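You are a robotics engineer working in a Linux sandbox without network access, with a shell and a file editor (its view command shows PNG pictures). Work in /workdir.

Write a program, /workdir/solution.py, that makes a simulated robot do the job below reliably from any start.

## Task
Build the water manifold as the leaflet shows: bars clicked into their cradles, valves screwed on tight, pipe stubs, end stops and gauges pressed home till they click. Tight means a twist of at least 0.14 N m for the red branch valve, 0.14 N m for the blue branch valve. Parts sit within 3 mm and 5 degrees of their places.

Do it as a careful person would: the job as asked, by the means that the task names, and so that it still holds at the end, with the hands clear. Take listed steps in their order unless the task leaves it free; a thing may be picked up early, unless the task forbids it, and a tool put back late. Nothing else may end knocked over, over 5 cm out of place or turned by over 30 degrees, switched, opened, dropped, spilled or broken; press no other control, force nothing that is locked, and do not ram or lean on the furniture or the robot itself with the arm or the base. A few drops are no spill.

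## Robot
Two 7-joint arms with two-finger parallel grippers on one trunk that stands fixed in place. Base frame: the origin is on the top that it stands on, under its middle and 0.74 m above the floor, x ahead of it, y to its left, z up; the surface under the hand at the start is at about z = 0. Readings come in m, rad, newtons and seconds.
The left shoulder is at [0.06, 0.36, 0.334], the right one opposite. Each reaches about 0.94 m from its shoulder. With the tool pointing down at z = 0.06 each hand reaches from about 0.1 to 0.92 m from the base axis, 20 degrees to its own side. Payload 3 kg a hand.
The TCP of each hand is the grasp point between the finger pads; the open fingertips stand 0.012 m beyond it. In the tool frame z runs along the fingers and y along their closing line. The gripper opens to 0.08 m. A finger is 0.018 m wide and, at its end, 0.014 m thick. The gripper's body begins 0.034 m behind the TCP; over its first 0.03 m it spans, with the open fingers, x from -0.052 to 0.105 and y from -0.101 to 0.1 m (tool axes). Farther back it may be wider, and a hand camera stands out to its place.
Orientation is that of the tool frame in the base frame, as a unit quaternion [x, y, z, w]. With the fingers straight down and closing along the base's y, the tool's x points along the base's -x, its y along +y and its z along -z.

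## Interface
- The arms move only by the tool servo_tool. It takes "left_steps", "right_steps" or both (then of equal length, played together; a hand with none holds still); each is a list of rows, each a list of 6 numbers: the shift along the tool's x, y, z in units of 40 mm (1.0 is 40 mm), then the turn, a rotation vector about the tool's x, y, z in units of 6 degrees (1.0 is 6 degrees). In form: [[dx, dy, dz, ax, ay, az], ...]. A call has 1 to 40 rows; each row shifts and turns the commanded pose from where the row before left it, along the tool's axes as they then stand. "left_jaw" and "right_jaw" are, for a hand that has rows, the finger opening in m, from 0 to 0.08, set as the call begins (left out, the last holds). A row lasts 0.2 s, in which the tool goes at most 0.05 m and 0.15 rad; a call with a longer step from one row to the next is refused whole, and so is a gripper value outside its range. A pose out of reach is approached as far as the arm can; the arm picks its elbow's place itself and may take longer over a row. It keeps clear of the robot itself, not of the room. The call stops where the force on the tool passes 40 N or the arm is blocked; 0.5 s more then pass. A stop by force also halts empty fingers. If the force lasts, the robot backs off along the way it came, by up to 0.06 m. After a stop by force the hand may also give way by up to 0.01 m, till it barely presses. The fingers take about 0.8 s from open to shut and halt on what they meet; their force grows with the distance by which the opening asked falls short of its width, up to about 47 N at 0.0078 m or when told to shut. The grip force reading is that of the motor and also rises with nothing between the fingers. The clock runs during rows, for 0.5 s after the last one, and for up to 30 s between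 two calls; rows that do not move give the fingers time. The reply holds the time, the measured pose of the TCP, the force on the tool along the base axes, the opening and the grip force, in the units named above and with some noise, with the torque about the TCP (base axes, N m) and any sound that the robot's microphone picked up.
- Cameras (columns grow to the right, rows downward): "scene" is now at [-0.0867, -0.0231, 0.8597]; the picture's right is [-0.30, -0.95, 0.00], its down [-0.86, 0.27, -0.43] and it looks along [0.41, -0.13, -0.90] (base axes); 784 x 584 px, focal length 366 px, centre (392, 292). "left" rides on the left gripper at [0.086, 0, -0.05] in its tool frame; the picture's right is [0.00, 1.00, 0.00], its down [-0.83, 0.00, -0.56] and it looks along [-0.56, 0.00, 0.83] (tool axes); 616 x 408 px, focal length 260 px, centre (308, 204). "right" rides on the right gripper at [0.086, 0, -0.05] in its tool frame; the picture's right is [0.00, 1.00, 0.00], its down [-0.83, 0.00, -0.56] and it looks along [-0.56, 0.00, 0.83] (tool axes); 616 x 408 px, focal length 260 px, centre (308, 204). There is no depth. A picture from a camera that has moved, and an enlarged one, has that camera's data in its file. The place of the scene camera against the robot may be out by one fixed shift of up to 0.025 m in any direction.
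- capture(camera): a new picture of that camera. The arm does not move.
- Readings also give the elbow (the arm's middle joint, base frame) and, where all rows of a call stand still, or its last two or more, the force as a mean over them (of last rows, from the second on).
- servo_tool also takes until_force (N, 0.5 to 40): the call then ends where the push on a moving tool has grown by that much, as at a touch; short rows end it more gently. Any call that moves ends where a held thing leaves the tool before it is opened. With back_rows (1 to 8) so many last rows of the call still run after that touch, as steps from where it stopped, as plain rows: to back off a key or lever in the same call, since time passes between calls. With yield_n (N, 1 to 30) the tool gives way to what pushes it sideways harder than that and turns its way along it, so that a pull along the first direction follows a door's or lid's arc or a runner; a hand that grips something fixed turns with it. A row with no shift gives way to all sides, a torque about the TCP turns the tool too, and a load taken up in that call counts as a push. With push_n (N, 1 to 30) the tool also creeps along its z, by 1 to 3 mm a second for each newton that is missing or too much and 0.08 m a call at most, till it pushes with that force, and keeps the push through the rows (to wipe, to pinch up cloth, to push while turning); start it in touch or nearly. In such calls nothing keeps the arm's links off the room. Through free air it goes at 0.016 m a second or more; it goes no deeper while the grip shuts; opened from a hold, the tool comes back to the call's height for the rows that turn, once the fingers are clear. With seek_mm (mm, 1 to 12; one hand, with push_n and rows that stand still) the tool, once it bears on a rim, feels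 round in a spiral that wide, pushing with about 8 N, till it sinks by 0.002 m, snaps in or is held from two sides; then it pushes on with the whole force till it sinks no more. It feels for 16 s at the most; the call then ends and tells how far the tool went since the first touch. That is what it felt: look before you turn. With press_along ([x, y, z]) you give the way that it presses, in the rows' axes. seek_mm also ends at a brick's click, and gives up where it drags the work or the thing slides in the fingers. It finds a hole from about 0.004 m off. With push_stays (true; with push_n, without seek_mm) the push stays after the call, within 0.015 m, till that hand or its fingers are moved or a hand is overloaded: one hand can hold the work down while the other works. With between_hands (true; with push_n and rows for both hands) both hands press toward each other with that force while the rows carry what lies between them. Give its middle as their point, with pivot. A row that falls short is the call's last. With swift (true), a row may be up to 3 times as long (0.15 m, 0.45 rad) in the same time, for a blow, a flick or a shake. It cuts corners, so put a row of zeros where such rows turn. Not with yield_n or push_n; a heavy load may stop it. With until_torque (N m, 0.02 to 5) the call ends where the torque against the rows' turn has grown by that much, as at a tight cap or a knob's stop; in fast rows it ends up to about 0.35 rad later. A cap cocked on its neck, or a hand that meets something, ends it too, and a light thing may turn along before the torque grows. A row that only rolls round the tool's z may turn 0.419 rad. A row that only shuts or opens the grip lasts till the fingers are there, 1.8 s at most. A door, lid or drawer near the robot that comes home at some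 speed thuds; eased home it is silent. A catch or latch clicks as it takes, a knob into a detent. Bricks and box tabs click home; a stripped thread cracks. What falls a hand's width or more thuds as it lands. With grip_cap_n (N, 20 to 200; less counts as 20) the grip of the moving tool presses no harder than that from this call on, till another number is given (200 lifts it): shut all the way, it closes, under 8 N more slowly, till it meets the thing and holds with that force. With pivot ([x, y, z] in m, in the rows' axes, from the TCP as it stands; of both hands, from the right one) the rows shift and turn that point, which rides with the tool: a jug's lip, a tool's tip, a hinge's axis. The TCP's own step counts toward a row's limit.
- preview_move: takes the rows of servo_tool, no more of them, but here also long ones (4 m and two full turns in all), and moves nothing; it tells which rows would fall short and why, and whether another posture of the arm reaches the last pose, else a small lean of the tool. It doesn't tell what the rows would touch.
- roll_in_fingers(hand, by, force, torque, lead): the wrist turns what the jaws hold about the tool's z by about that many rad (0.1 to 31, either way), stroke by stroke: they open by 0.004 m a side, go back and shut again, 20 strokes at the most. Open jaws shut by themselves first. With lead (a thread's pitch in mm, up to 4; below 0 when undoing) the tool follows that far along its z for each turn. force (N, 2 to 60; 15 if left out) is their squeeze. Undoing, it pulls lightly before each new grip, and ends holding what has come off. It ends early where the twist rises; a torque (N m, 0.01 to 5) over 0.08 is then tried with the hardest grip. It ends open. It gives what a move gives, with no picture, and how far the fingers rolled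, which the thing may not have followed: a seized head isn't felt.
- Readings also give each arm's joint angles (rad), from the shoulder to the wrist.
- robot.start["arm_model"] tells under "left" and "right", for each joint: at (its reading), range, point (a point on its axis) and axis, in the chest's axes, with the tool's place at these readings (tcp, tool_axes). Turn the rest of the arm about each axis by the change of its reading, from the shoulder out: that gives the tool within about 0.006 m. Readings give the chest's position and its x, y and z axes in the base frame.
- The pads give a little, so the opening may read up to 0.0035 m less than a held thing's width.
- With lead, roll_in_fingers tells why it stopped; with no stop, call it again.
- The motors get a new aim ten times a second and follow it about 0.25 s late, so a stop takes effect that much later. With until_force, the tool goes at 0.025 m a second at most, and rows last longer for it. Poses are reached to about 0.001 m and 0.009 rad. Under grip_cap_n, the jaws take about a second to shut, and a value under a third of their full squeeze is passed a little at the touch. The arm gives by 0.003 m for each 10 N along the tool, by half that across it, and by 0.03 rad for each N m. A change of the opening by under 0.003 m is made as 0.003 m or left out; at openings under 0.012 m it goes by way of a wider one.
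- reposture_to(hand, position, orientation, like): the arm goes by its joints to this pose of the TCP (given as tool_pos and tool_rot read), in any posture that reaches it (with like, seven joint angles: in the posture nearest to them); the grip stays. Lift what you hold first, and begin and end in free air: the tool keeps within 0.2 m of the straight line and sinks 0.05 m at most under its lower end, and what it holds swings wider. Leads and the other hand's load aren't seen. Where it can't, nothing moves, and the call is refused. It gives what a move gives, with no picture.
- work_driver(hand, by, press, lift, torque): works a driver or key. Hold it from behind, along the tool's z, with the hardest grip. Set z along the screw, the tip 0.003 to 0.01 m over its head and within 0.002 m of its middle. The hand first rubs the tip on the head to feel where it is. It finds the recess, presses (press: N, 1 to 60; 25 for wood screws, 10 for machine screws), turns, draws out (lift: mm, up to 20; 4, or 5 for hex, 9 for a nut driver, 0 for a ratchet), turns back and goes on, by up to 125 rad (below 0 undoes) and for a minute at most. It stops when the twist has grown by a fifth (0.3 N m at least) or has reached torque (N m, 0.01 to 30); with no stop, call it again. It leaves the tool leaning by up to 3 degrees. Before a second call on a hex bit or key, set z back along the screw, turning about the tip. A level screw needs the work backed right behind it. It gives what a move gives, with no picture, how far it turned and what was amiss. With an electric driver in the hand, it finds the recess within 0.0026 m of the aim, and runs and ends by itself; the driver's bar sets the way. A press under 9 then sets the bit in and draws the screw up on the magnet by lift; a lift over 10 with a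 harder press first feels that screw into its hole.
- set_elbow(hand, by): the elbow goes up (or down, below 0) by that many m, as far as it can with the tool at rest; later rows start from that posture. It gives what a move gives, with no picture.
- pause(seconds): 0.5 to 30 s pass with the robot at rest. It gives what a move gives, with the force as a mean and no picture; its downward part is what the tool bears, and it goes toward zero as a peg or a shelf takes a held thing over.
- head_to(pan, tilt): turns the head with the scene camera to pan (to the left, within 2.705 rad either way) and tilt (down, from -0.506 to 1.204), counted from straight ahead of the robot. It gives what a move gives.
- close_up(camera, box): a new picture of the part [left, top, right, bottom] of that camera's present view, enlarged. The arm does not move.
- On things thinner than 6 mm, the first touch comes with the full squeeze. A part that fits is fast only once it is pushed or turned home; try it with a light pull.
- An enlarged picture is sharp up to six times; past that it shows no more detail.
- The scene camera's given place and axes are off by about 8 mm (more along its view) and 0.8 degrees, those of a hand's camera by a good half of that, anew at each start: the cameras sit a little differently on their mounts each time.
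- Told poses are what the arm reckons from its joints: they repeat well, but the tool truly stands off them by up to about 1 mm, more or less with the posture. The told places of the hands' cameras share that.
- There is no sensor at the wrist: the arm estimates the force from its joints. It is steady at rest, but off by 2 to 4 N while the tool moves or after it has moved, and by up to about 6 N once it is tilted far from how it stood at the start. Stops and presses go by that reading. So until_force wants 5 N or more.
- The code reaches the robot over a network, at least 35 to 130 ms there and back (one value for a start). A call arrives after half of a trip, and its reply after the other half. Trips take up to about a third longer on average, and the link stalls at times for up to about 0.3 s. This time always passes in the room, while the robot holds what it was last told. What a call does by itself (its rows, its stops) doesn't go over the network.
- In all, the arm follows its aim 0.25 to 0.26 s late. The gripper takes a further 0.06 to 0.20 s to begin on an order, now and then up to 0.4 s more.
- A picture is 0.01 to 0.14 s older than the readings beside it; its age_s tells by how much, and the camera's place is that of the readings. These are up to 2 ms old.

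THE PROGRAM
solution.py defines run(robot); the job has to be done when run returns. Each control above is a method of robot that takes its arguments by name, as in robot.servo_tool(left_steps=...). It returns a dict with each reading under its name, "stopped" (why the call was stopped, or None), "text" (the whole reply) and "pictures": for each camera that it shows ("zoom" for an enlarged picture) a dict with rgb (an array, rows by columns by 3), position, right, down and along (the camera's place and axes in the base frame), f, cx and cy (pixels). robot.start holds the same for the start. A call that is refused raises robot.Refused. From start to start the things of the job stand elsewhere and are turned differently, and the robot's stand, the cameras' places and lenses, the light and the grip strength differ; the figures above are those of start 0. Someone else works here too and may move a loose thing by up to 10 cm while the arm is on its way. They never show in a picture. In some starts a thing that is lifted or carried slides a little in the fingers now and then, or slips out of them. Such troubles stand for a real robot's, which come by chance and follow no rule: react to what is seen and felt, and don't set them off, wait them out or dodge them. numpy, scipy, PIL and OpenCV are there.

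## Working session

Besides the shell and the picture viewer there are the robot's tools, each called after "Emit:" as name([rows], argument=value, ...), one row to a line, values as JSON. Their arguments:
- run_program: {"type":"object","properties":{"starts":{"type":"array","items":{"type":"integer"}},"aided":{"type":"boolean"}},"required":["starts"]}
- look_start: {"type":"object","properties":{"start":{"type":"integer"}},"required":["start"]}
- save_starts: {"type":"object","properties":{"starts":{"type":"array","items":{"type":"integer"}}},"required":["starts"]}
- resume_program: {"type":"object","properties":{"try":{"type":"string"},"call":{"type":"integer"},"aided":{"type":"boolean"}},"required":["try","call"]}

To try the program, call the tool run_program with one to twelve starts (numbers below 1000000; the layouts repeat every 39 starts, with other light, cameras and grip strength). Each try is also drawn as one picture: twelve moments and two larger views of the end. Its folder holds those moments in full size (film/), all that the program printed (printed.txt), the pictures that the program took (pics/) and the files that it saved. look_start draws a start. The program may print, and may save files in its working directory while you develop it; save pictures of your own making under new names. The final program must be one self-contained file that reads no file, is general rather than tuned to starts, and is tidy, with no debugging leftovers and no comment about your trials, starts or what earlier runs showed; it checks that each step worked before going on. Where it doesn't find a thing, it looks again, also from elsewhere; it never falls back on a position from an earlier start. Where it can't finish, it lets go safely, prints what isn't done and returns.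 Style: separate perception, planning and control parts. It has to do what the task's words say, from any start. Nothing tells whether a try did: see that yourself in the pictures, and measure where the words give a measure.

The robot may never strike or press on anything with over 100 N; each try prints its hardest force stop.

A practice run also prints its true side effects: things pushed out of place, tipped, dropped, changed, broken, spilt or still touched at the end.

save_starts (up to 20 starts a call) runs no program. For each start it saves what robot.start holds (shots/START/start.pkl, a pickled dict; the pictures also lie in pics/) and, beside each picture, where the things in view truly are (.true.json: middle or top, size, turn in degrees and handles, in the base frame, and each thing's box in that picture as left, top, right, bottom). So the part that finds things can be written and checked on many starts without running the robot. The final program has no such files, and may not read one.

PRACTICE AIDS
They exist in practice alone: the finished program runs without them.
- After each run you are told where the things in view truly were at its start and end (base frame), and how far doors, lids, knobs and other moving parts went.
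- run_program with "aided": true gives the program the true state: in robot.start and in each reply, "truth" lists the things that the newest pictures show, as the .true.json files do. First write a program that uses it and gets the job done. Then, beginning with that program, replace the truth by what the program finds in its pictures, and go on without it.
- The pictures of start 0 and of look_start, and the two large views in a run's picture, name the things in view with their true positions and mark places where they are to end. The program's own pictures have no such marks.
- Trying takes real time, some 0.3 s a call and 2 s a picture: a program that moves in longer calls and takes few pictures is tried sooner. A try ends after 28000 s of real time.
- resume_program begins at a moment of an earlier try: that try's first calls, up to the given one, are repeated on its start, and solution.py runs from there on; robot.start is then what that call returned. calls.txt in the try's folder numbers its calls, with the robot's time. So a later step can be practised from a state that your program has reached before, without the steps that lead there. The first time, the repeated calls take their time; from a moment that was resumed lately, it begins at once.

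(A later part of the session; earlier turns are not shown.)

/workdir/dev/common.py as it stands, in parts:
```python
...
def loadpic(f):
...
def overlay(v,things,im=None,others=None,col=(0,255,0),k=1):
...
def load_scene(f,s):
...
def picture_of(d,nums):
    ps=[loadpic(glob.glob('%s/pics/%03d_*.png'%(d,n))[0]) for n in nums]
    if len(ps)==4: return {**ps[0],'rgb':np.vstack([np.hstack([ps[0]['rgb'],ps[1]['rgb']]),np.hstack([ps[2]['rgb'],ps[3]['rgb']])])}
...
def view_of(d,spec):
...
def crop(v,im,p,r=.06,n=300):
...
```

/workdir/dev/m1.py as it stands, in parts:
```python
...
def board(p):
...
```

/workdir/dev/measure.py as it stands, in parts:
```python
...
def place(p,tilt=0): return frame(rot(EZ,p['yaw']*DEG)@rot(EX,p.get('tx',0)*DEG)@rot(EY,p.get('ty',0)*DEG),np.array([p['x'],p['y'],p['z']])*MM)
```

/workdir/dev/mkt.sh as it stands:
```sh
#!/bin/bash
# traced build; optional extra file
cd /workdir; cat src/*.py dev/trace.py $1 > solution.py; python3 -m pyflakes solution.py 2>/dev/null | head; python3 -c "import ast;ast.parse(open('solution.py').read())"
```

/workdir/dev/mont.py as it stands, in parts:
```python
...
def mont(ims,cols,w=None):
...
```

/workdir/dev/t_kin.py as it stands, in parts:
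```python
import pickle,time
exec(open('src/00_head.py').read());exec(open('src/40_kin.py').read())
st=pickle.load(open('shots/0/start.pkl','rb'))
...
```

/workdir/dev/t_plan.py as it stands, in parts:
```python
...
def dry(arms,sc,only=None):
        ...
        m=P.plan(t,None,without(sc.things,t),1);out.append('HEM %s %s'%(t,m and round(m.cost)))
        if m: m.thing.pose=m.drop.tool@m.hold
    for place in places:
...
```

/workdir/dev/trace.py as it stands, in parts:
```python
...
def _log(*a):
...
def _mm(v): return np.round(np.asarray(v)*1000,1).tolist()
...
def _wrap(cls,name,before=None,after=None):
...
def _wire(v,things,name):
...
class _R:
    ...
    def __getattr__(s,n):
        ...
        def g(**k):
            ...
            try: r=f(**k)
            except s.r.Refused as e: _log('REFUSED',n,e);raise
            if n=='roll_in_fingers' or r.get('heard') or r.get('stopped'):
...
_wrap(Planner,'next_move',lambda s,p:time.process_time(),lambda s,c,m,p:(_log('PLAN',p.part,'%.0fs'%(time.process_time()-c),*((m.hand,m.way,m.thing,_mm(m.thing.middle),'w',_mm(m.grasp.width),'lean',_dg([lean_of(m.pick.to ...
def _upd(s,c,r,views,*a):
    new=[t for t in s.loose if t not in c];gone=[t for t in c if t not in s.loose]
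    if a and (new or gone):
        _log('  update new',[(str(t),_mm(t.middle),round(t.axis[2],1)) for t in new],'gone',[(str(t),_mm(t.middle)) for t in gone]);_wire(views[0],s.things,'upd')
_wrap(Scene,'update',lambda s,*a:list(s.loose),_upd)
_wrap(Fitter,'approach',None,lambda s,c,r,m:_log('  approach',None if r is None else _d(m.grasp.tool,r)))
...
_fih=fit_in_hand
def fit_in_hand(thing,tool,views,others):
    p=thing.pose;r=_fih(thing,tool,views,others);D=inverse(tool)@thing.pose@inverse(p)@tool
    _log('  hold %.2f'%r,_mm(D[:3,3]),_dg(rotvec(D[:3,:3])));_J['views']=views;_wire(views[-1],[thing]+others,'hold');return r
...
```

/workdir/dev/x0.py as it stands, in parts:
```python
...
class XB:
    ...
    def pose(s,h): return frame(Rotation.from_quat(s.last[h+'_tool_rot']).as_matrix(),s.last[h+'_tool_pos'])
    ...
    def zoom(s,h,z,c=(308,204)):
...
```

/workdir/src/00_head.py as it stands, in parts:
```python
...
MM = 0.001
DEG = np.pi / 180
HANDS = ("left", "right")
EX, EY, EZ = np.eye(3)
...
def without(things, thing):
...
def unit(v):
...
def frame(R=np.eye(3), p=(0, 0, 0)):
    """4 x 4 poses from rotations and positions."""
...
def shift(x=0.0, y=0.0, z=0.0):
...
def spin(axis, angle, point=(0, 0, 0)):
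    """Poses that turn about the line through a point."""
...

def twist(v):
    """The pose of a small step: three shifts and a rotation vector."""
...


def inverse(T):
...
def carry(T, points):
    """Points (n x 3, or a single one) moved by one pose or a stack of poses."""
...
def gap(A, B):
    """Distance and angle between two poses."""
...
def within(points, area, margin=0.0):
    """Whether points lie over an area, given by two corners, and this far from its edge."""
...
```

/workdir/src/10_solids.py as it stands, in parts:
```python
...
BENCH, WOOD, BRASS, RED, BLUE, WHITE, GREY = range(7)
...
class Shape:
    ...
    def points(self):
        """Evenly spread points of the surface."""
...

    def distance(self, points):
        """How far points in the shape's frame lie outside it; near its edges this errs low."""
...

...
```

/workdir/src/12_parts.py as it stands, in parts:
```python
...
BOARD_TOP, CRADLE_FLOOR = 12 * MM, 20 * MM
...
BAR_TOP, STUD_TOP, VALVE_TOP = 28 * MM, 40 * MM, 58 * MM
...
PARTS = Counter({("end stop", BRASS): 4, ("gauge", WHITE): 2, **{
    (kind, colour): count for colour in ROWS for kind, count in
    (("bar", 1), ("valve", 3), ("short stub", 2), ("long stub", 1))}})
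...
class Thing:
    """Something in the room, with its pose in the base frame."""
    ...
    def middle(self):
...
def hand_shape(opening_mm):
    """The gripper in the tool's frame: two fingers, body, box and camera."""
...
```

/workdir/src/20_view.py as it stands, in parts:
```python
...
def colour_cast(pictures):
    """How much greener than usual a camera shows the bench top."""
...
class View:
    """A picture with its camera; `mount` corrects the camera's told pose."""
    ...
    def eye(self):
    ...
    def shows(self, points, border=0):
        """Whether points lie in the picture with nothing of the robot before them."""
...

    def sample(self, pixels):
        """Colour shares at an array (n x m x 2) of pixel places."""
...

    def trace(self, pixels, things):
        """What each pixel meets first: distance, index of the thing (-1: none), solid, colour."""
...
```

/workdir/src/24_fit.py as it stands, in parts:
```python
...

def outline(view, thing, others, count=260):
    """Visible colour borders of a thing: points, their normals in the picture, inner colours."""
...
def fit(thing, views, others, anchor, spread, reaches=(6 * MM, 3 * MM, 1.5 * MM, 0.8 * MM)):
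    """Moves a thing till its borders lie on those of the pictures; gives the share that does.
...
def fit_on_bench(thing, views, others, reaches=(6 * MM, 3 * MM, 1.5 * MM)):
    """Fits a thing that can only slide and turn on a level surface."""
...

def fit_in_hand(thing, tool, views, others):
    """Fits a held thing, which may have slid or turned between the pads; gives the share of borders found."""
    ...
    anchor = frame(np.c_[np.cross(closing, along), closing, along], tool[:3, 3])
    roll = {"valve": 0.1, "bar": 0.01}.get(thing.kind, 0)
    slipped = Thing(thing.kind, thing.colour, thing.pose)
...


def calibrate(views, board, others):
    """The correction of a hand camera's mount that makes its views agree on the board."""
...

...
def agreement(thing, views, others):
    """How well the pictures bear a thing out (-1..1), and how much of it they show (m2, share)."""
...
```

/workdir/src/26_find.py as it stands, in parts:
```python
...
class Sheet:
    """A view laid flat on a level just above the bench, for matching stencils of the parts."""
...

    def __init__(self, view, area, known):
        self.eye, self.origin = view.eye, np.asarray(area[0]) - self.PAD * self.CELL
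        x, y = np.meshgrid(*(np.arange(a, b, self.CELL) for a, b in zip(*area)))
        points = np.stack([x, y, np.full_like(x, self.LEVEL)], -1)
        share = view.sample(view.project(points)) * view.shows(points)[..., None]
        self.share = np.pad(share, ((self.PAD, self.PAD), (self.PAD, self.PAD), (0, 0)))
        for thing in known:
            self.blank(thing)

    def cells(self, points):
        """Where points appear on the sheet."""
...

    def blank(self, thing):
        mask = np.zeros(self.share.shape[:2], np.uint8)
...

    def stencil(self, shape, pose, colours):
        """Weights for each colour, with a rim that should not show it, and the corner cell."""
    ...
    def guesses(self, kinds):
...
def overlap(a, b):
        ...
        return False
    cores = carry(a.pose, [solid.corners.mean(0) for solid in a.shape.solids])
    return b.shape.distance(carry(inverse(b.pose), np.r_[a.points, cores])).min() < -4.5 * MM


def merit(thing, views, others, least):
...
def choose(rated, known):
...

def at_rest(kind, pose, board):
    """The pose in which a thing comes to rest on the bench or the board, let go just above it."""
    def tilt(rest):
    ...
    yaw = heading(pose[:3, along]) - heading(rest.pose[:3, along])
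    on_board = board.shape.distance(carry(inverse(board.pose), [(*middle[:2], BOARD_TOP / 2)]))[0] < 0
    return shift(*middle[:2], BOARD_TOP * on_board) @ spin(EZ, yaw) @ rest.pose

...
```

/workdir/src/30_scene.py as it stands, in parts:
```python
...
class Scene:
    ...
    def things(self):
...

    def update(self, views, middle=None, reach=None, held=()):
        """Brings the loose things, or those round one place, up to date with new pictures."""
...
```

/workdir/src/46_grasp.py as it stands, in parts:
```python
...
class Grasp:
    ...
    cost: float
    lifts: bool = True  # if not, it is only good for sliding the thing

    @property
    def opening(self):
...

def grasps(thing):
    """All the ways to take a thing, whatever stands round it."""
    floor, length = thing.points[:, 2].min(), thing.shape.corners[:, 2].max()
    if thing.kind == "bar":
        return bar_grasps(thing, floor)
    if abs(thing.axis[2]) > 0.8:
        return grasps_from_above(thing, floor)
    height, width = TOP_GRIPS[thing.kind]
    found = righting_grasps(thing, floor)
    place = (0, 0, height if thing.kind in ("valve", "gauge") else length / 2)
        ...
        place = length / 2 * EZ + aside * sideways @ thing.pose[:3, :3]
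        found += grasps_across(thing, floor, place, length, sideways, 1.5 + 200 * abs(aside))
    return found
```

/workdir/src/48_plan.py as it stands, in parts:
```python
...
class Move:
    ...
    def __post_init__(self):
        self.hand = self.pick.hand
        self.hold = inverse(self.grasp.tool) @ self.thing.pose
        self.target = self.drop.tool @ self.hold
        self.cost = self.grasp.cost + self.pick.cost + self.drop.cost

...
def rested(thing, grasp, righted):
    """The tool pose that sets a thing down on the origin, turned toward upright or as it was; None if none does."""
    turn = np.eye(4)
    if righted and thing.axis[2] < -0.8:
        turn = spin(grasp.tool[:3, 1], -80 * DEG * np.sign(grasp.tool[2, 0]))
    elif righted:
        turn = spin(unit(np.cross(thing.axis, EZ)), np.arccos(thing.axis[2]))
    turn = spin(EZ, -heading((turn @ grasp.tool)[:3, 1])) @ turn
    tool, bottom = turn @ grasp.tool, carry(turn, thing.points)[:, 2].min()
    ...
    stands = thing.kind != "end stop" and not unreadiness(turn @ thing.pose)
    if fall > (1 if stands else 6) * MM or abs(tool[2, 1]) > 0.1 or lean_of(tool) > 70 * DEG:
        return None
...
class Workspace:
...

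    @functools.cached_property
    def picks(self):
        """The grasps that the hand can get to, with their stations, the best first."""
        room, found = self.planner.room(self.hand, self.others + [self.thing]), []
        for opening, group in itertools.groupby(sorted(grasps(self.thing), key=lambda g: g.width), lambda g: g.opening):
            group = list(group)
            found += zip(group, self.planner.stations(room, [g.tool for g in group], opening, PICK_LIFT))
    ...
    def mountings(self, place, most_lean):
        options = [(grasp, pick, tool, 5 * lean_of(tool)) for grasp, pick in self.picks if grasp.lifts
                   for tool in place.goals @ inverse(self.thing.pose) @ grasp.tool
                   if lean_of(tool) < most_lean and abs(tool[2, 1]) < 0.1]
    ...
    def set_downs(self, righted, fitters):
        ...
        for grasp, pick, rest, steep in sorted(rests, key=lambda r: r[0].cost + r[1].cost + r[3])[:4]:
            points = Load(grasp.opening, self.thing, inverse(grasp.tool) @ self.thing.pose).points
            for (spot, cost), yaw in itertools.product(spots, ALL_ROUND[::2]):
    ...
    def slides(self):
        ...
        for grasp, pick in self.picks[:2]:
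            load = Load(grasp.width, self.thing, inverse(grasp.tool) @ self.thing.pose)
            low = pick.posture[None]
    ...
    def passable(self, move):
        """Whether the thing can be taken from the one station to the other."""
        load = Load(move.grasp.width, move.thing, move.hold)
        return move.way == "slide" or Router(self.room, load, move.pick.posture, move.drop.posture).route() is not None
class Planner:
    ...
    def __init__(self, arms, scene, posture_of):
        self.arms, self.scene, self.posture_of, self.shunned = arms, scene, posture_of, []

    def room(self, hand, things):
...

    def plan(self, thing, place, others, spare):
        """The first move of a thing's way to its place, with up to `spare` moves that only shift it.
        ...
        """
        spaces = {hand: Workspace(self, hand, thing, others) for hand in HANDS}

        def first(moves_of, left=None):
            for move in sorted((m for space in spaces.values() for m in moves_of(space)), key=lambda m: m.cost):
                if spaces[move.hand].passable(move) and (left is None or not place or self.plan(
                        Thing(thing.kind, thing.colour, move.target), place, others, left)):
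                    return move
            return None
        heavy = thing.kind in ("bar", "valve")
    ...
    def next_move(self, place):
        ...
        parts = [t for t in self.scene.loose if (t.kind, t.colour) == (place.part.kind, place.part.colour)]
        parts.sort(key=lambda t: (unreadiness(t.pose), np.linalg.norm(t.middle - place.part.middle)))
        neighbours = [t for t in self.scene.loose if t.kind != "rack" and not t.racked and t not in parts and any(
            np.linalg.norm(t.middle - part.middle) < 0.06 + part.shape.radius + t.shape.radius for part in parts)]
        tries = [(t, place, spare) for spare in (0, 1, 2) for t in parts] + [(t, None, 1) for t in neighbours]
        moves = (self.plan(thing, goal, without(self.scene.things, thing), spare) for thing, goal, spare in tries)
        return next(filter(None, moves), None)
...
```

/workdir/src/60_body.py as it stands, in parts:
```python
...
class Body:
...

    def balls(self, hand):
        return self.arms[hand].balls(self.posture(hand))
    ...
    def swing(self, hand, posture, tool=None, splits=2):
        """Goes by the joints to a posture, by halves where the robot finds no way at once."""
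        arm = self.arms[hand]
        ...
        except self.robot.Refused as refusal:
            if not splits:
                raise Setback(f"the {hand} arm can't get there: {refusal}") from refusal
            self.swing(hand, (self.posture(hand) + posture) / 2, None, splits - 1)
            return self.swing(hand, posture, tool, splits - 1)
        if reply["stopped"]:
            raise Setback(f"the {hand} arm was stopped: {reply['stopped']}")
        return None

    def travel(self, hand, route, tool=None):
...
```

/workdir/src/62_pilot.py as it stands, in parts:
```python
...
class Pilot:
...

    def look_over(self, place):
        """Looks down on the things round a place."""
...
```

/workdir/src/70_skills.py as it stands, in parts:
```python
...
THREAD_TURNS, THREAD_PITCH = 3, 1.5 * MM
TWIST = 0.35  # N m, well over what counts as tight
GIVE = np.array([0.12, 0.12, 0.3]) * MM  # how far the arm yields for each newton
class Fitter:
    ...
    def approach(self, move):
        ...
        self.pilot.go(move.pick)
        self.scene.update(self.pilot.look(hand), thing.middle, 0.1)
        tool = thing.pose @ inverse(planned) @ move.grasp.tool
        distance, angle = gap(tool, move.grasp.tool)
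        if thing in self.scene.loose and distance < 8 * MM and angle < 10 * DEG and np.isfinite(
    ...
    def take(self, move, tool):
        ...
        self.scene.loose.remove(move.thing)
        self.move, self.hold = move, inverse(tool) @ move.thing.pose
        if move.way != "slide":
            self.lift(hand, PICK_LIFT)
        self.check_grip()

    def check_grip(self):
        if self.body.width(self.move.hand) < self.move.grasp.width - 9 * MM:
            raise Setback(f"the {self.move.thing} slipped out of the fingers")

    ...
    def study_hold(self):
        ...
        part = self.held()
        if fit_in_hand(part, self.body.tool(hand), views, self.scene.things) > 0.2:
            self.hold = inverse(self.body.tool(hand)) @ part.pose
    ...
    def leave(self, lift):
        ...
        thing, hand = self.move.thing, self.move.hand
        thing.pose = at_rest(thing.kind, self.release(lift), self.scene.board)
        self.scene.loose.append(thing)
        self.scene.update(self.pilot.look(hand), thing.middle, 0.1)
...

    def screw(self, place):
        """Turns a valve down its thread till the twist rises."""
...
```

View /workdir/v/a.png

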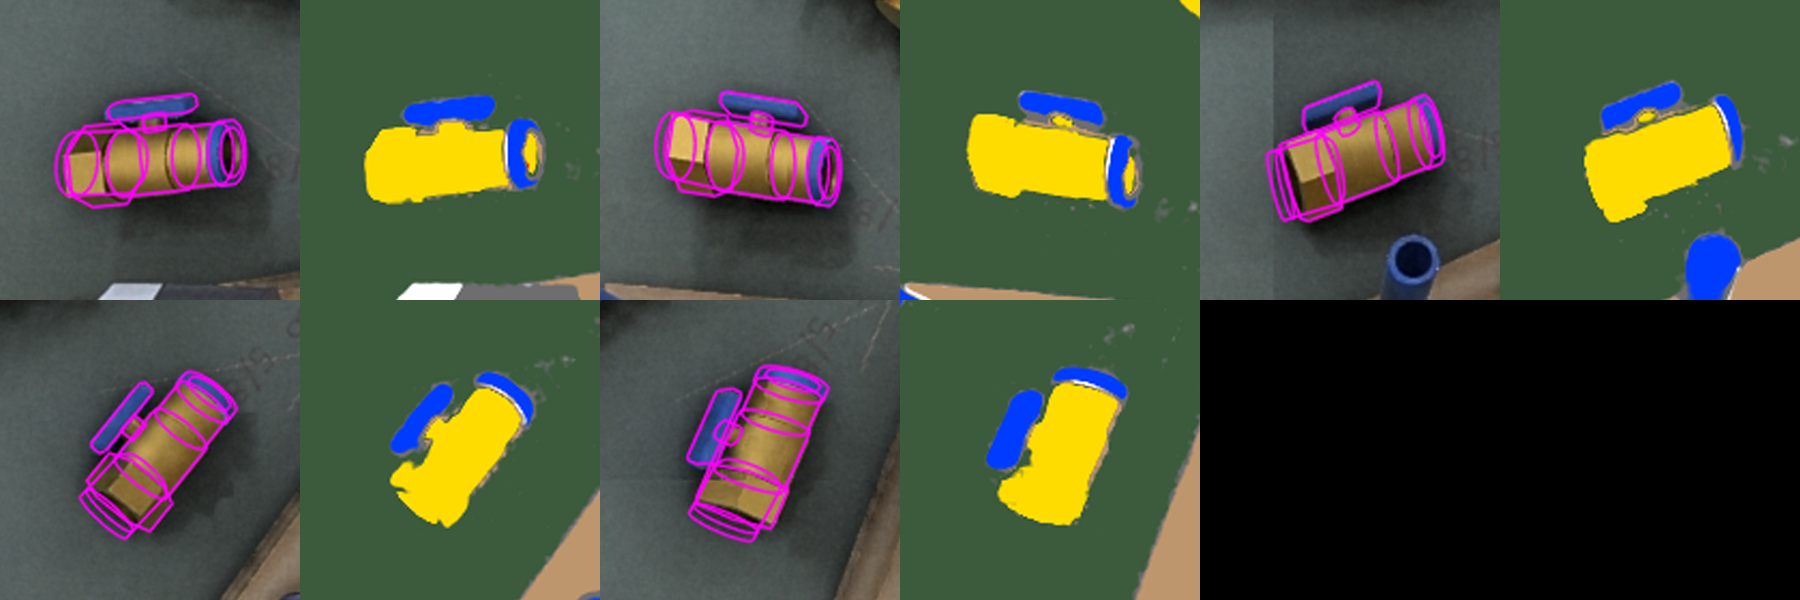

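```bash
cd /workdir && cat > dev/ed.py <<'E'
def sub(p,*pairs):
    p='/workdir/'+p;s=open(p).read()
    for a,b in zip(pairs[::2],pairs[1::2]):
        assert s.count(a)==1,(p,s.count(a),a[:70]);s=s.replace(a,b)
    open(p,'w').write(s)
def cut(p,start,end,new):
    p='/workdir/'+p;s=open(p).read();assert s.count(start)==1,(s.count(start),start);i=s.index(start);j=s.index(end,i+1) if end else len(s)
    open(p,'w').write(s[:i]+new+s[j:])
E
python3 - <<'E'
import sys;sys.path.insert(0,'dev');from ed import *
sub('src/10_solids.py','''    def distance(self, points):''','''    @functools.cached_property
    def cores(self):
        """Points well inside the solids."""
        return np.concatenate([(s.corners[::1 + len(s.corners) // 12] + s.corners.mean(0)) / 2 for s in self.solids])

    def distance(self, points):''')
sub('src/20_view.py','''    def sample(self, pixels):''','''    def steep(self, points):
        """Whether the camera looks down on points steeply enough to tell where they lie."""
        return unit(self.eye - points)[..., 2] > 0.4

    def sample(self, pixels):''')
sub('src/26_find.py','''    def __init__(self, view, area, known):
''','''    def __init__(self, view, area, known, see_through=False):
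''','''* view.shows(points)[..., None]''','''* (view.shows(points) & view.steep(points))[..., None]''',
'''            self.blank(thing)

''','''            self.blank(thing, see_through and thing.kind != "leaflet")

''')
cut('src/26_find.py','    def blank(self','    def stencil','''    def blank(self, thing, own_colours=False):
        """Wipes a thing off the sheet, or only the colours that it may show itself."""
        shown = {WOOD: [], BRASS: [BRASS, WHITE], RED: [RED, BRASS], BLUE: [BLUE, WHITE]} if own_colours else {}
        for solid in thing.shape.solids:
            ring = cv2.convexHull(self.cells(carry(thing.pose, solid.corners)).round().astype(np.int32))
            mask = np.zeros(self.share.shape[:2], np.uint8)
            cv2.fillConvexPoly(mask, ring, 1)
            cv2.polylines(mask, [ring], True, 1, 2)
            self.share[mask > 0] *= ~np.isin(range(7), shown.get(solid.colour, range(7)))

''')
sub('src/26_find.py','''    cores = carry(a.pose, [solid.corners.mean(0) for solid in a.shape.solids])
    return b.shape.distance(carry(inverse(b.pose), np.r_[a.points, cores])).min() < -4.5 * MM
''','''    points = np.r_[a.shape.points, a.shape.cores]
    return b.shape.distance(carry(inverse(b.pose) @ a.pose, points)).min() < -4.5 * MM
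''','''def at_rest(kind''','''def find_stray(kind, colour, views, known, area):
    """A part that has fallen onto other things, and may lie at any height and slope; None if there is none."""
    def fitness(thing):
        score, size, _ = agreement(thing, views, known)
        return (score - 0.2) * size
    starts, rated = [], []
    for view in views:
        for guess in itertools.chain(*Sheet(view, area, known, see_through=True).guesses([(kind, colour)])):
            ray = (view.eye - guess.middle) / (view.eye - guess.middle)[2]
            raised_guesses = [Thing(kind, colour, shift(*height * ray) @ guess.pose) for height in np.arange(0, 0.1, 0.012)]
            starts.append(max(((fitness(t), t) for t in raised_guesses), key=lambda r: r[0]))
    for _, start in sorted(starts, key=lambda r: -r[0])[:6]:
        across = unit(np.cross(start.pose[:3, 0] if kind == "bar" else start.axis, EZ) + 1e-6 * EX)
        for slope in np.array([0, 1, -1]) * (10 if kind == "bar" else 35) * DEG:
            thing = Thing(kind, colour, spin(across, slope, start.middle) @ start.pose)
            support = fit_freely(thing, views, known)
            if support > 0.3 and thing.points[:, 2].min() > -4 * MM:
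                rated.append((support * merit(thing, views, known, 0.5), thing))
    return next(iter(choose(rated, known)), None)


def at_rest(kind''')
sub('src/24_fit.py','''def fit_in_hand(thing, tool, views, others):''','''def fit_freely(thing, views, others):
    """Fits a thing that may lie anyhow to views from several sides."""
    return fit(thing, views, others, frame(p=thing.middle), (0.01, 0.01, 0.01, 0.3, 0.3, 0.3), FROM_AFAR)


def fit_in_hand(thing, tool, width, views, others):''','''def outline(view''','''FROM_AFAR = np.array([12, 8, 5, 3, 1.5, 0.8]) * MM  # how far off borders are sought, round by round


def outline(view''')
cut('src/24_fit.py','    roll = {"valve"','def calibrate','''    swivels = thing.kind == "valve" or (thing.kind == "bar" and width < BAR_TOP - 4 * MM)
    roll, start = 0.15 if swivels else 0.01 * (thing.kind == "bar"), thing.pose
    best = fit(thing, views, others, anchor, (2 * MM, 1 * MM, 0.2 * MM, 0.002, 0.004, roll))
    for turn in np.array([0, 15, -15] if swivels else [0]) * DEG:
        slipped = Thing(thing.kind, thing.colour, spin(along, turn, tool[:3, 3]) @ start)
        support = fit(slipped, views, others, anchor, (4 * MM, 1 * MM, 5 * MM, 0.01, 0.15, roll), FROM_AFAR)
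        if support > best + 0.05:
            thing.pose, best = slipped.pose, support
    return best


''')
cut('src/30_scene.py','    def update(self',None,'''    def area(self, middle, reach):
        """The part of the bench round a place, or all of it."""
        return self.bench if middle is None else np.clip(middle[:2] + np.array([[-reach], [reach]]), *self.bench)

    def update(self, views, middle=None, reach=0.0, held=()):
        """Brings the loose things, or those round one place, up to date with new pictures."""
        def known():
            return self.things + list(held)

        def in_sight(thing):
            usable = [view for view in views if view.steep(thing.middle)]
            return within(thing.middle, self.area(middle, reach)) and agreement(thing, usable, known())[2] > 0.4
        former = list(filter(in_sight, self.loose))
        self.loose = [t for t in self.loose if t not in former]
        racks, stubs = [t for t in former if t.kind == "rack"], [t for t in former if t.racked]
        area = self.area(middle, reach + 0.12)
        self.loose += discover(views, [("rack", WOOD)], known() + stubs, area, racks)
        for rack in [t for t in self.loose if t.kind == "rack"]:
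            self.loose += stubs_in(rack, views, known(), stubs)
        self.loose += discover(views, list(PARTS), known(), area, [t for t in former if t not in racks + stubs])

    def confirm(self, thing, views):
        """Fits one loose thing to new pictures, and tells whether they bear it out."""
        fit_on_bench(thing, views, self.things)
        return merit(thing, views, self.things, 0.25) > 0

    def add_strays(self, views, middle=None, reach=0.0):
        """Seeks the missing parts on top of the other things."""
        for kind, colour in self.missing():
            stray = find_stray(kind, colour, views, self.things, self.area(middle, reach))
            self.loose += [stray] if stray else []

    def missing(self):
        return PARTS - Counter((t.kind, t.colour) for t in self.things)

    def on_board(self, thing):
        return self.board.shape.distance(carry(inverse(self.board.pose), [(*thing.middle[:2], BOARD_TOP / 2)]))[0] < 0
''')
sub('src/48_plan.py','''key=lambda t: (unreadiness(t.pose), np.linalg.norm(t.middle - place.part.middle)))''','''key=lambda t: (not self.scene.on_board(t), unreadiness(t.pose), np.linalg.norm(t.middle - place.part.middle)))''',
'''        tries = [(t, place, spare) for spare in (0, 1, 2) for t in parts] + [(t, None, 1) for t in neighbours]
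''','''        strays = list(filter(self.scene.on_board, parts))
        tries = [(t, place, spare) for group in (strays, parts[len(strays):]) for spare in (0, 1, 2) for t in group]
        tries += [(t, None, 1) for t in neighbours]
''')
sub('src/60_body.py','''        """Goes by the joints to a posture, by halves where the robot finds no way at once."""''','''        """Goes by the joints to a posture; where the robot finds no way, by halves, and at last on a straight line."""''',
'''            if not splits:
                raise Setback(f"the {hand} arm can't get there: {refusal}") from refusal
            self.swing(hand, (self.posture(hand) + posture) / 2, None, splits - 1)
            return self.swing(hand, posture, tool, splits - 1)
        if reply["stopped"]:
            raise Setback(f"the {hand} arm was stopped: {reply['stopped']}")
        return None
''','''            if splits:
                self.swing(hand, (self.posture(hand) + posture) / 2, None, splits - 1)
                self.swing(hand, posture, tool, splits - 1)
            elif self.glide(hand, goal, still=1) or gap(self.tool(hand), goal)[0] > 5 * MM:
                raise Setback(f"the {hand} arm can't get there") from refusal
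        else:
            if reply["stopped"]:
                raise Setback(f"the {hand} arm was stopped: {reply['stopped']}")
''','''    def balls(self, hand):''','''    def moment(self, hand):
        return np.array(self.reading[hand + "_moment"])

    def balls(self, hand):''')
cut('src/62_pilot.py','    def look_over(self',None,'''    def views_over(self, place):
        """Views down on a place from one side after the other, by whichever hand gets there."""
        hands = sorted(HANDS, key=lambda h: abs(np.linalg.norm(self.body.arms[h].foot - place) - 0.4))
        offsets = ((0, 0), (0.04, 0.11), (0.04, -0.11), (0.13, 0), (-0.1, 0), (0.2, 0))
        for hand, offset in itertools.product(hands, offsets):
            self.body.set_jaws(hand, 0.08)
            yield from map(self.cameras[hand].view, self.shoot_over(hand, [place[:2] + offset], 0.38))

    def look_over(self, place):
        """Looks down on the things round a place, and from more sides if a part is missing."""
        source, views = self.views_over(place), []
        for count in (1, 2):
            views += itertools.islice(source, count)
            self.scene.update(views, place, 0.22)
            if not self.scene.missing():
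                return
        self.scene.add_strays(views, place, 0.25)

    def look_everywhere(self, offset):
        """Looks the whole bench over for what is missing."""
        for hand in HANDS:
            self.body.set_jaws(hand, 0.08)
        views = [camera.view(shot) for hand, camera in self.cameras.items() for shot in self.sweep(hand, offset)]
        self.scene.update(views)
        self.scene.add_strays(views)
''')
sub('src/70_skills.py','''        self.scene.update(self.pilot.look(hand), thing.middle, 0.1)
        tool = thing.pose''','''        views = self.pilot.look(hand)
        self.scene.update(views, thing.middle, 0.1)
        if thing in self.scene.loose and not self.scene.confirm(thing, views):
            self.scene.loose.remove(thing)
        tool = thing.pose''',
'''        self.check_grip()

    def check_grip''','''        self.check_grip()
        if move.way != "slide" and move.thing.kind == "bar":
            self.study_hold()

    def check_grip''',
'fit_in_hand(part, self.body.tool(hand), views','fit_in_hand(part, self.body.tool(hand), self.body.width(hand), views',
'''        self.scene.update(self.pilot.look(hand), thing.middle, 0.1)

    def slide''','''        if not self.scene.confirm(thing, self.pilot.look(hand)):
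            self.scene.loose.remove(thing)
            self.pilot.look_over(thing.middle)

    def slide''',
'TWIST = 0.35  # N m, well over what counts as tight','TWIST = 0.28  # N m, twice what counts as tight')
cut('src/70_skills.py','    def screw(self',None,'''    def tighten(self, hand, tool):
        """Turns the valve in the hardest grip, step by step; tells whether the twist, read at rest, has risen."""
        body, tight = self.body, False
        body.glide(hand, tool @ spin(EZ, -60 * DEG), tool @ spin(EZ, -50 * DEG), turn=0.14, still=2)
        body.stay(hand, jaw=0.0)
        body.stay(hand, 2)
        zero = body.moment(hand)[2]
        for _ in range(16):
            stopped = body.servo(hand, [[0, 0, 0, 0, 0, 1.0]] + [[0.0] * 6] * 2)["stopped"]
            tight = body.moment(hand)[2] - zero > TWIST
            if tight or stopped:
                break
        body.stay(hand, jaw=0.04)
        return tight

    def screw(self, place):
        """Turns a valve down its thread and tight."""
        body, valve = self.body, place.part
        grip = carry(valve.pose, (VALVE_TOP + THREAD_TURNS * THREAD_PITCH) * EZ)
        station = self.go_over(grip, 0.04)
        hand = station.hand
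        score, seen = self.study_valve(hand, valve)
        if score < 0.4:
            raise Setback(f"the {valve} is not on its stud")
        tool = frame(station.tool[:3, :3], (*seen.pose[:2, 3], grip[2]))
        if self.lower(hand, tool) > 2 * MM:
            raise Setback(f"something is in the way to the {valve}")
        body.settle(hand, tool)
        to_go, tight = 2 * np.pi * THREAD_TURNS, False
        for _ in range(8):
            to_go -= body.call("roll_in_fingers", hand=hand, by=to_go if to_go > 1 else 2.5, force=60, torque=TWIST,
                               lead=THREAD_PITCH / MM)["fingers rolled"]
            body.set_jaws(hand, 0.04)
            tight = to_go < 1 and self.tighten(hand, frame(tool[:3, :3], (*tool[:2, 3], body.tool(hand)[2, 3])))
            if tight or to_go < -2 * np.pi:
                break
        self.lift(hand, 0.05)
        score, seen = self.study_valve(hand, valve)
        place.done = tight and score > 0.4 and seen.pose[2, 3] - valve.pose[2, 3] < 3.5 * MM
''')
sub('src/26_find.py','def at_rest(kind, pose, board):\n    """The pose in which a thing comes to rest on the bench or the board, let go just above it."""','def at_rest(kind, pose, floor):\n    """The pose in which a thing comes to rest on a level floor, let go just above it."""',
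'''    on_board = board.shape.distance(carry(inverse(board.pose), [(*middle[:2], BOARD_TOP / 2)]))[0] < 0
    return shift(*middle[:2], BOARD_TOP * on_board)''','''    return shift(*middle[:2], floor)''')
sub('src/70_skills.py','''        thing.pose = at_rest(thing.kind, self.release(lift), self.scene.board)
''','''        thing.pose = self.release(lift)
        thing.pose = at_rest(thing.kind, thing.pose, BOARD_TOP * self.scene.on_board(thing))
''')
sub('dev/trace.py',"except s.r.Refused as e: _log('REFUSED',n,e);raise","except s.r.Refused as e: _J['n']-=1;_log('REFUSED',n,str(e)[:40]);raise\n            for p in r.get('pictures',{}).values(): p['nums']=[_J['n']]",
'def fit_in_hand(thing,tool,views,others):\n    p=thing.pose;r=_fih(thing,tool,views,others)','def fit_in_hand(thing,tool,w,views,others):\n    p=thing.pose;_dump(\'hold\',views,others,(thing.kind,thing.colour,p,tool,w));r=_fih(thing,tool,w,views,others)',
"def _upd(s,c,r,views,*a):","""_fp=Body.fine_picture
def _fine(s,h): p=_fp(s,h);p['nums']=list(range(p['nums'][0],p['nums'][0]+4));return p
Body.fine_picture=_fine
def _cv(s,c,v,shot): v.spec=(shot.picture.get('nums'),s.mount,s.cast,[carry(v.told@inverse(s.on_tool),f.corners) for f in hand_shape(round(shot.opening/MM)).solids[:4]],shot.balls);v.cam=s
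_wrap(Camera,'view',None,_cv)
_D=open('dump.pkl','wb')
def _dump(tag,views,things,extra): pickle.dump((tag,_J['n'],[(v.spec[0],v.cam.mount)+v.spec[2:] for v in views],[(t.kind,t.colour,t.pose) for t in things],extra),_D);_D.flush()
def _str(s,c,r,views,*a):
    new=[t for t in s.loose if t not in c[0]];_log('  STRAYS %.0fs'%(time.process_time()-c[1]),[(str(t),_mm(t.middle),t.pose[2,:3].round(2).tolist()) for t in new],'missing',dict(s.missing()))
    if views: _wire(views[0],s.things,'stray')
_wrap(Scene,'add_strays',lambda s,v,*a:(_dump('stray',v,s.things,a),(list(s.loose),time.process_time()))[1],_str)
def _tg(s,hand,tool): _J['M']=[]
_wrap(Fitter,'tighten',_tg,lambda s,c,r,h,t:(s.body.stay(h,2),_log('  tighten',r,_J['M'],'open',s.body.reading[h+'_moment'][2])))
_wrap(Body,'moment',None,lambda s,c,r,h:_J['M'].append(round(float(r[2]),2)))
_wrap(Scene,'confirm',None,lambda s,c,r,t,v:r or (_log('  UNCONFIRMED',t,_mm(t.middle)),_wire(v[0],s.things,'unconf')))
def _upd(s,c,r,views,*a):""","_wrap(Scene,'update',lambda s,*a:list(s.loose),_upd)","_wrap(Scene,'update',lambda s,v,*a:(_dump('update',v,s.things,a[:2]),list(s.loose))[1],_upd)",
"if a and (new or gone):","if a and views and (new or gone):")
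E
cat >> dev/common.py <<'E'
def dumps(d):
    out=[];f=open(d+'/dump.pkl','rb')
    while 1:
        try: out.append(pickle.load(f))
        except Exception: return out
E
cat > dev/t_dbg.py <<'E'
from common import *
d='runs/026_start12'
arms,sc=load_scene(d+'/scene_last.pkl',12)
print([f.split('/')[-1] for f in sorted(glob.glob(d+'/pics/*.png')) if 212<int(f.split('/')[-1][:3])<262])
E
python3 dev/t_dbg.py; bash dev/mkt.sh
```

```text
['227_zoom.png', '228_zoom.png', '229_zoom.png', '230_zoom.png', '235_left.png', '255_zoom.png', '256_zoom.png', '257_zoom.png', '258_zoom.png']
```

```bash
cd /workdir && cat > dev/t_dbg.py <<'E'
from common import *
d='runs/026_start12'
arms,sc=load_scene(d+'/scene.pkl',12)
sc.loose=[t for t in sc.loose if t.kind!='bar'];sc.mounted.append(leaflet_steps(sc.board)[0].part)
nums=[int(f.split('/')[-1][:3]) for f in sorted(glob.glob(d+'/pics/*zoom.png'))];nums=[n for n in nums if 212<n<300][::4]
print(nums)
ps=[picture_of(d,range(n,n+4)) for n in nums];cast=colour_cast(ps)
M=[twist(np.array([-.0041,.0059,.002,-.1*DEG,.4*DEG,.3*DEG])),twist(np.array([-.0032,.0013,-.0001,-.2*DEG,-.7*DEG,.1*DEG]))]
P=np.array([.285,-.144,.05]);V=[]
for p in ps:
    v=max((View(p,m,cast) for m in M),key=lambda v:agreement(sc.mounted[0],[v],sc.things)[0])
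    if v.shows(P[None])[0]: V.append(v)
V=V[:3];t0=time.time()
t=find_stray('bar',RED,V,sc.things,sc.area(P,.25));print(time.time()-t0,len(V),t and (t.middle,t.pose))
cv2.imwrite('v/a.png',mont([crop(v,overlay(v,[t],others=sc.things),P,.15,520) for v in V],3))
E
python3 dev/t_dbg.py
```

```text
[227, 255, 267, 273, 279, 285, 295]
4.076965093612671 3 (array([ 0.285, -0.145,  0.051]), array([[ 0.114, -0.126,  0.985,  0.266],
       [ 0.993, -0.027, -0.118, -0.143],
       [ 0.041,  0.992,  0.122,  0.048],
       [ 0.   ,  0.   ,  0.   ,  1.   ]]))
```

View /workdir/v/a.png

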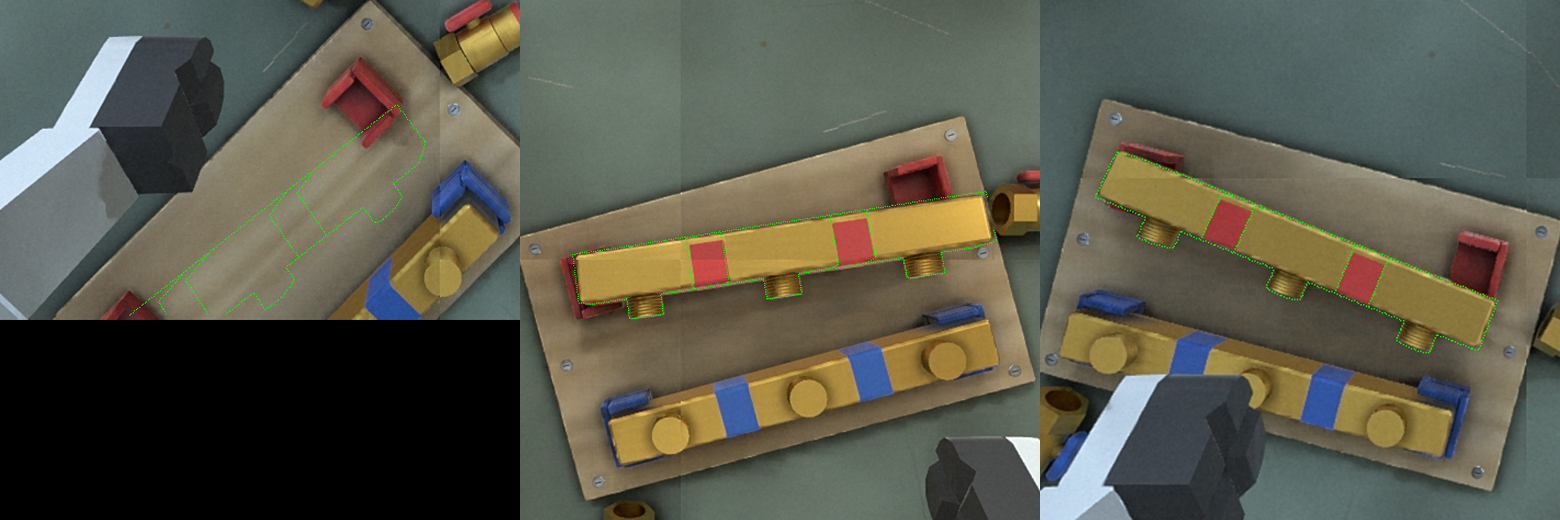

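```bash
cd /workdir && python3 - <<'E'
import sys;sys.path.insert(0,'dev');from ed import *
sub('dev/trace.py',"for p in r.get('pictures',{}).values(): p['nums']=[_J['n']]","for p in (r.get('pictures') or {}).values(): p['nums']=[_J.get('p',0)];_J['p']=_J.get('p',0)+1")
sub('dev/common.py',"    ps=[loadpic(glob.glob('%s/pics/%03d_*.png'%(d,n))[0]) for n in nums]","    fs=sorted(glob.glob(d+'/pics/*.png'),key=lambda f:int(f.split('/')[-1].split('_')[0]))[3:];ps=[loadpic(fs[n]) for n in nums]")
E
cat > dev/t_dbg.py <<'E'
from t_plan import *
d='runs/026_start12'
arms,sc=load_scene(d+'/scene.pkl',12)
sc.loose=[t for t in sc.loose if t.kind!='bar'];places=leaflet_steps(sc.board);sc.mounted.append(places[0].part)
R=Rotation.from_matrix(np.array([[ 0.114, -0.126,  0.985],[ 0.993, -0.027, -0.118],[ 0.041,  0.992,  0.122]])).as_matrix()
sc.loose.append(Thing('bar',RED,frame(R,(.266,-.143,.048))))
P=Planner(arms,sc,lambda h:PARKED)
for k in range(3):
    t0=time.time();m=P.next_move(places[1]);print(m.hand,m.way,m.grasp.width,lean_of(m.pick.tool)/DEG,lean_of(m.drop.tool)/DEG,m.cost,m.target[:3,2:].T,time.time()-t0)
    if m.way=='mount': break
    m.thing.pose=m.target
E
python3 dev/t_dbg.py; bash dev/mkt.sh
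```

```text
Still running in the background as job /tmp/bash_jobs.1000/b40635c739f9 (pid 5371).
```

```bash
kill -- -$(cat /tmp/bash_jobs.1000/b40635c739f9/pid); cat /tmp/bash_jobs.1000/b40635c739f9/stdout; cd /workdir && cat > dev/t_dbg2.py <<'E'
exec(open('dev/t_dbg.py').read().split('for k in range(3)')[0])
t=sc.loose[-1]
for h in HANDS:
    w=Workspace(P,h,t,without(sc.things,t));print(h,len(grasps(t)),[(g.width,round(lean_of(g.tool)/DEG),round(g.cost+s.cost,1),rested(t,g,True) is not None,rested(t,g,False) is not None) for g,s in w.picks][:12])
    t0=time.time();ms=w.set_downs(True,list(arms.values()));print([(m.cost,w.passable(m)) for m in ms],time.time()-t0)
E
timeout 200 python3 dev/t_dbg2.py
```

```text
left 114 [(0.04, 0, np.float64(2.9), False, True), (0.04, 0, np.float64(3.4), False, True), (0.04, 15, np.float64(4.2), False, True), (0.04, 15, np.float64(4.6), False, True), (0.04, 15, np.float64(4.7), False, True), (0.028, 0, np.float64(4.9), False, True), (0.028, 0, np.float64(5.0), False, True), (0.028, 0, np.float64(5.4), False, True), (0.028, 0, np.float64(5.5), False, True), (0.04, 15, np.float64(6.1), False, True), (0.028, 15, np.float64(6.3), False, True), (0.028, 15, np.float64(6.3), False, True)]
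[] 0.003307819366455078
right 114 [(0.04, 15, np.float64(4.1), False, True), (0.028, 0, np.float64(5.3), False, True), (0.04, 0, np.float64(5.5), False, True), (0.028, 15, np.float64(6.2), False, True), (0.028, 0, np.float64(6.2), False, True), (0.04, 0, np.float64(6.2), False, True), (0.04, 15, np.float64(6.6), False, True), (0.04, 15, np.float64(6.8), False, True), (0.028, 0, np.float64(6.8), False, True), (0.04, 15, np.float64(7.3), False, True), (0.028, 15, np.float64(7.5), False, True), (0.028, 15, np.float64(7.6), False, True)]
[] 0.003072977066040039
```

```bash
cd /workdir && python3 - <<'E'
import sys;sys.path.insert(0,'dev');from ed import *
sub('src/46_grasp.py','''    lifts: bool = True  # if not, it is only good for sliding the thing
''','''    lifts: bool = True  # if not, it is only good for sliding the thing
    hold: np.ndarray = None  # the thing's pose in the tool's frame, once the pads have squared it
''','''def grasps(thing):
    """All the ways to take a thing, whatever stands round it."""
    floor, length = thing.points[:, 2].min(), thing.shape.corners[:, 2].max()
    if thing.kind == "bar":
        return bar_grasps(thing, floor)
    if abs(thing.axis[2]) > 0.8:
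        return grasps_from_above(thing, floor)
    height, width = TOP_GRIPS[thing.kind]
''','''def lying_grasps(thing, floor):
    height, width = TOP_GRIPS[thing.kind]
    length = thing.shape.corners[:, 2].max()
''','''1.5 + 200 * abs(aside))
    return found
''','''1.5 + 200 * abs(aside))
    return found


def grasps(thing):
    """All the ways to take a thing, whatever stands round it."""
    ways = bar_grasps if thing.kind == "bar" else grasps_from_above if abs(thing.axis[2]) > 0.8 else lying_grasps
    found = ways(thing, thing.points[:, 2].min())
    for grasp in found:
        hold = inverse(grasp.tool) @ thing.pose
        axis = hold[:3, 2]
        grasp.hold = turn_onto(axis, axis * (EY if abs(axis[1]) > 0.7 else 1 - EY)) @ hold
    return found
''')
sub('src/00_head.py','''def twist(v):''','''def turn_onto(u, v):
    """The least turn that brings one direction onto another."""
    return spin(unit(np.cross(u, v)), np.arccos(np.clip(unit(u) @ unit(v), -1, 1)))


def twist(v):''')
sub('src/48_plan.py','''        self.hold = inverse(self.grasp.tool) @ self.thing.pose
        self.target = self.drop.tool @ self.hold
''','''        self.target = self.drop.tool @ self.grasp.hold
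''','''    turn = np.eye(4)
    if righted and thing.axis[2] < -0.8:
        turn = spin(grasp.tool[:3, 1], -80 * DEG * np.sign(grasp.tool[2, 0]))
    elif righted:
        turn = spin(unit(np.cross(thing.axis, EZ)), np.arccos(thing.axis[2]))
''','''    thing = Thing(thing.kind, thing.colour, grasp.tool @ grasp.hold)
    if not righted:
        turn = turn_onto(thing.pose[:3, :3] @ at_rest(thing.kind, thing.pose, 0)[2, :3], EZ)
    elif thing.axis[2] < -0.8:
        turn = spin(grasp.tool[:3, 1], -80 * DEG * np.sign(grasp.tool[2, 0]))
    else:
        turn = turn_onto(thing.axis, EZ)
    if abs((turn @ grasp.tool)[2, 1]) > 0.1:  # it has to roll into its rest by itself
        turn = turn_onto((turn @ grasp.tool)[:3, 1], (turn @ grasp.tool)[:3, 1] * (1 - EZ)) @ turn
''','''MM or abs(tool[2, 1]) > 0.1 or lean_of''','''MM or lean_of''',
'place.goals @ inverse(self.thing.pose) @ grasp.tool','place.goals @ inverse(grasp.hold)',
'Load(grasp.opening, self.thing, inverse(grasp.tool) @ self.thing.pose).points','Load(grasp.opening, self.thing, grasp.hold).points',
'Load(grasp.width, self.thing, inverse(grasp.tool) @ self.thing.pose)','Load(grasp.width, self.thing, grasp.hold)',
'Load(move.grasp.width, move.thing, move.hold)','Load(move.grasp.width, move.thing, move.grasp.hold)',
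'''self.arms, self.scene, self.posture_of, self.shunned = arms, scene, posture_of, []
''','''self.arms, self.scene, self.posture_of = arms, scene, posture_of
        self.shunned = []  # stations that did not work out
''',
'''    def plan(self, thing, place, others, spare):''','''    def plan(self, thing, place, others, spare, patience=None):''',
'''        spaces = {hand: Workspace(self, hand, thing, others) for hand in HANDS}

''','''        spaces = {hand: Workspace(self, hand, thing, others) for hand in HANDS}
        patience = patience or itertools.repeat(True, 24)

        def leads_on(move, left):
            rest = at_rest(thing.kind, move.target, max(carry(move.target, thing.shape.corners)[:, 2].min(), 0))
            return next(patience, False) and self.plan(Thing(thing.kind, thing.colour, rest), place, others, left, patience)

''','''(left is None or not place or self.plan(
                        Thing(thing.kind, thing.colour, move.target), place, others, left)):''','''(left is None or not place or leads_on(move, left)):''',
'tries += [(t, None, 1) for t in neighbours]','tries += [(t, None, 1) for t in parts + neighbours]')
sub('src/70_skills.py','self.move, self.hold = move, inverse(tool) @ move.thing.pose','self.move, self.hold = move, move.grasp.hold')
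s=open('dev/t_plan.py').read().replace('m.drop.tool@m.hold','m.target');open('dev/t_plan.py','w').write(s)
E
timeout 250 python3 dev/t_dbg.py; ONLY=bar timeout 300 python3 dev/t_plan.py 8 6
```

```text
left carry 0.04 0.0 2.3628118841689725 4.2327737136067425 [[0.    1.    0.   ]
 [0.461 0.395 0.015]] 6.232131004333496
left carry 0.02 27.999999999999993 61.999999999999986 9.895944352638917 [[-0.     0.     1.   ]
 [ 0.461  0.415  0.   ]] 2.319737672805786
left mount 0.028 0.0 0.11395908453885675 2.80457212014787 [[-0.001  0.002  1.   ]
 [ 0.269 -0.15   0.02 ]] 1.281343698501587
8 22 Rbba 15>15 c9 t9~ | Rbba 48>-42 c7~ | Rbba 0>0 c4 | Lrba 0>0 c5
6 19 HEM blue valve 10 | Rbba -28>62 c12~ | Rbba 0>0 c5 | Lrba 0>0 c10
```

```bash
cd /workdir && python3 - <<'E'
import sys;sys.path.insert(0,'dev');from ed import *
sub('src/48_plan.py','''    if abs((turn @ grasp.tool)[2, 1]) > 0.1:  # it has to roll into its rest by itself
        turn = turn_onto((turn @ grasp.tool)[:3, 1], (turn @ grasp.tool)[:3, 1] * (1 - EZ)) @ turn
''','''    closing = (turn @ grasp.tool)[:3, 1]
    if abs(closing[2]) > 0.1:
        if righted:
            return None
        turn = turn_onto(closing, closing * (1 - EZ)) @ turn  # the thing rolls into its rest by itself
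''')
E
bash dev/mkt.sh
```

```text
(no output)
```

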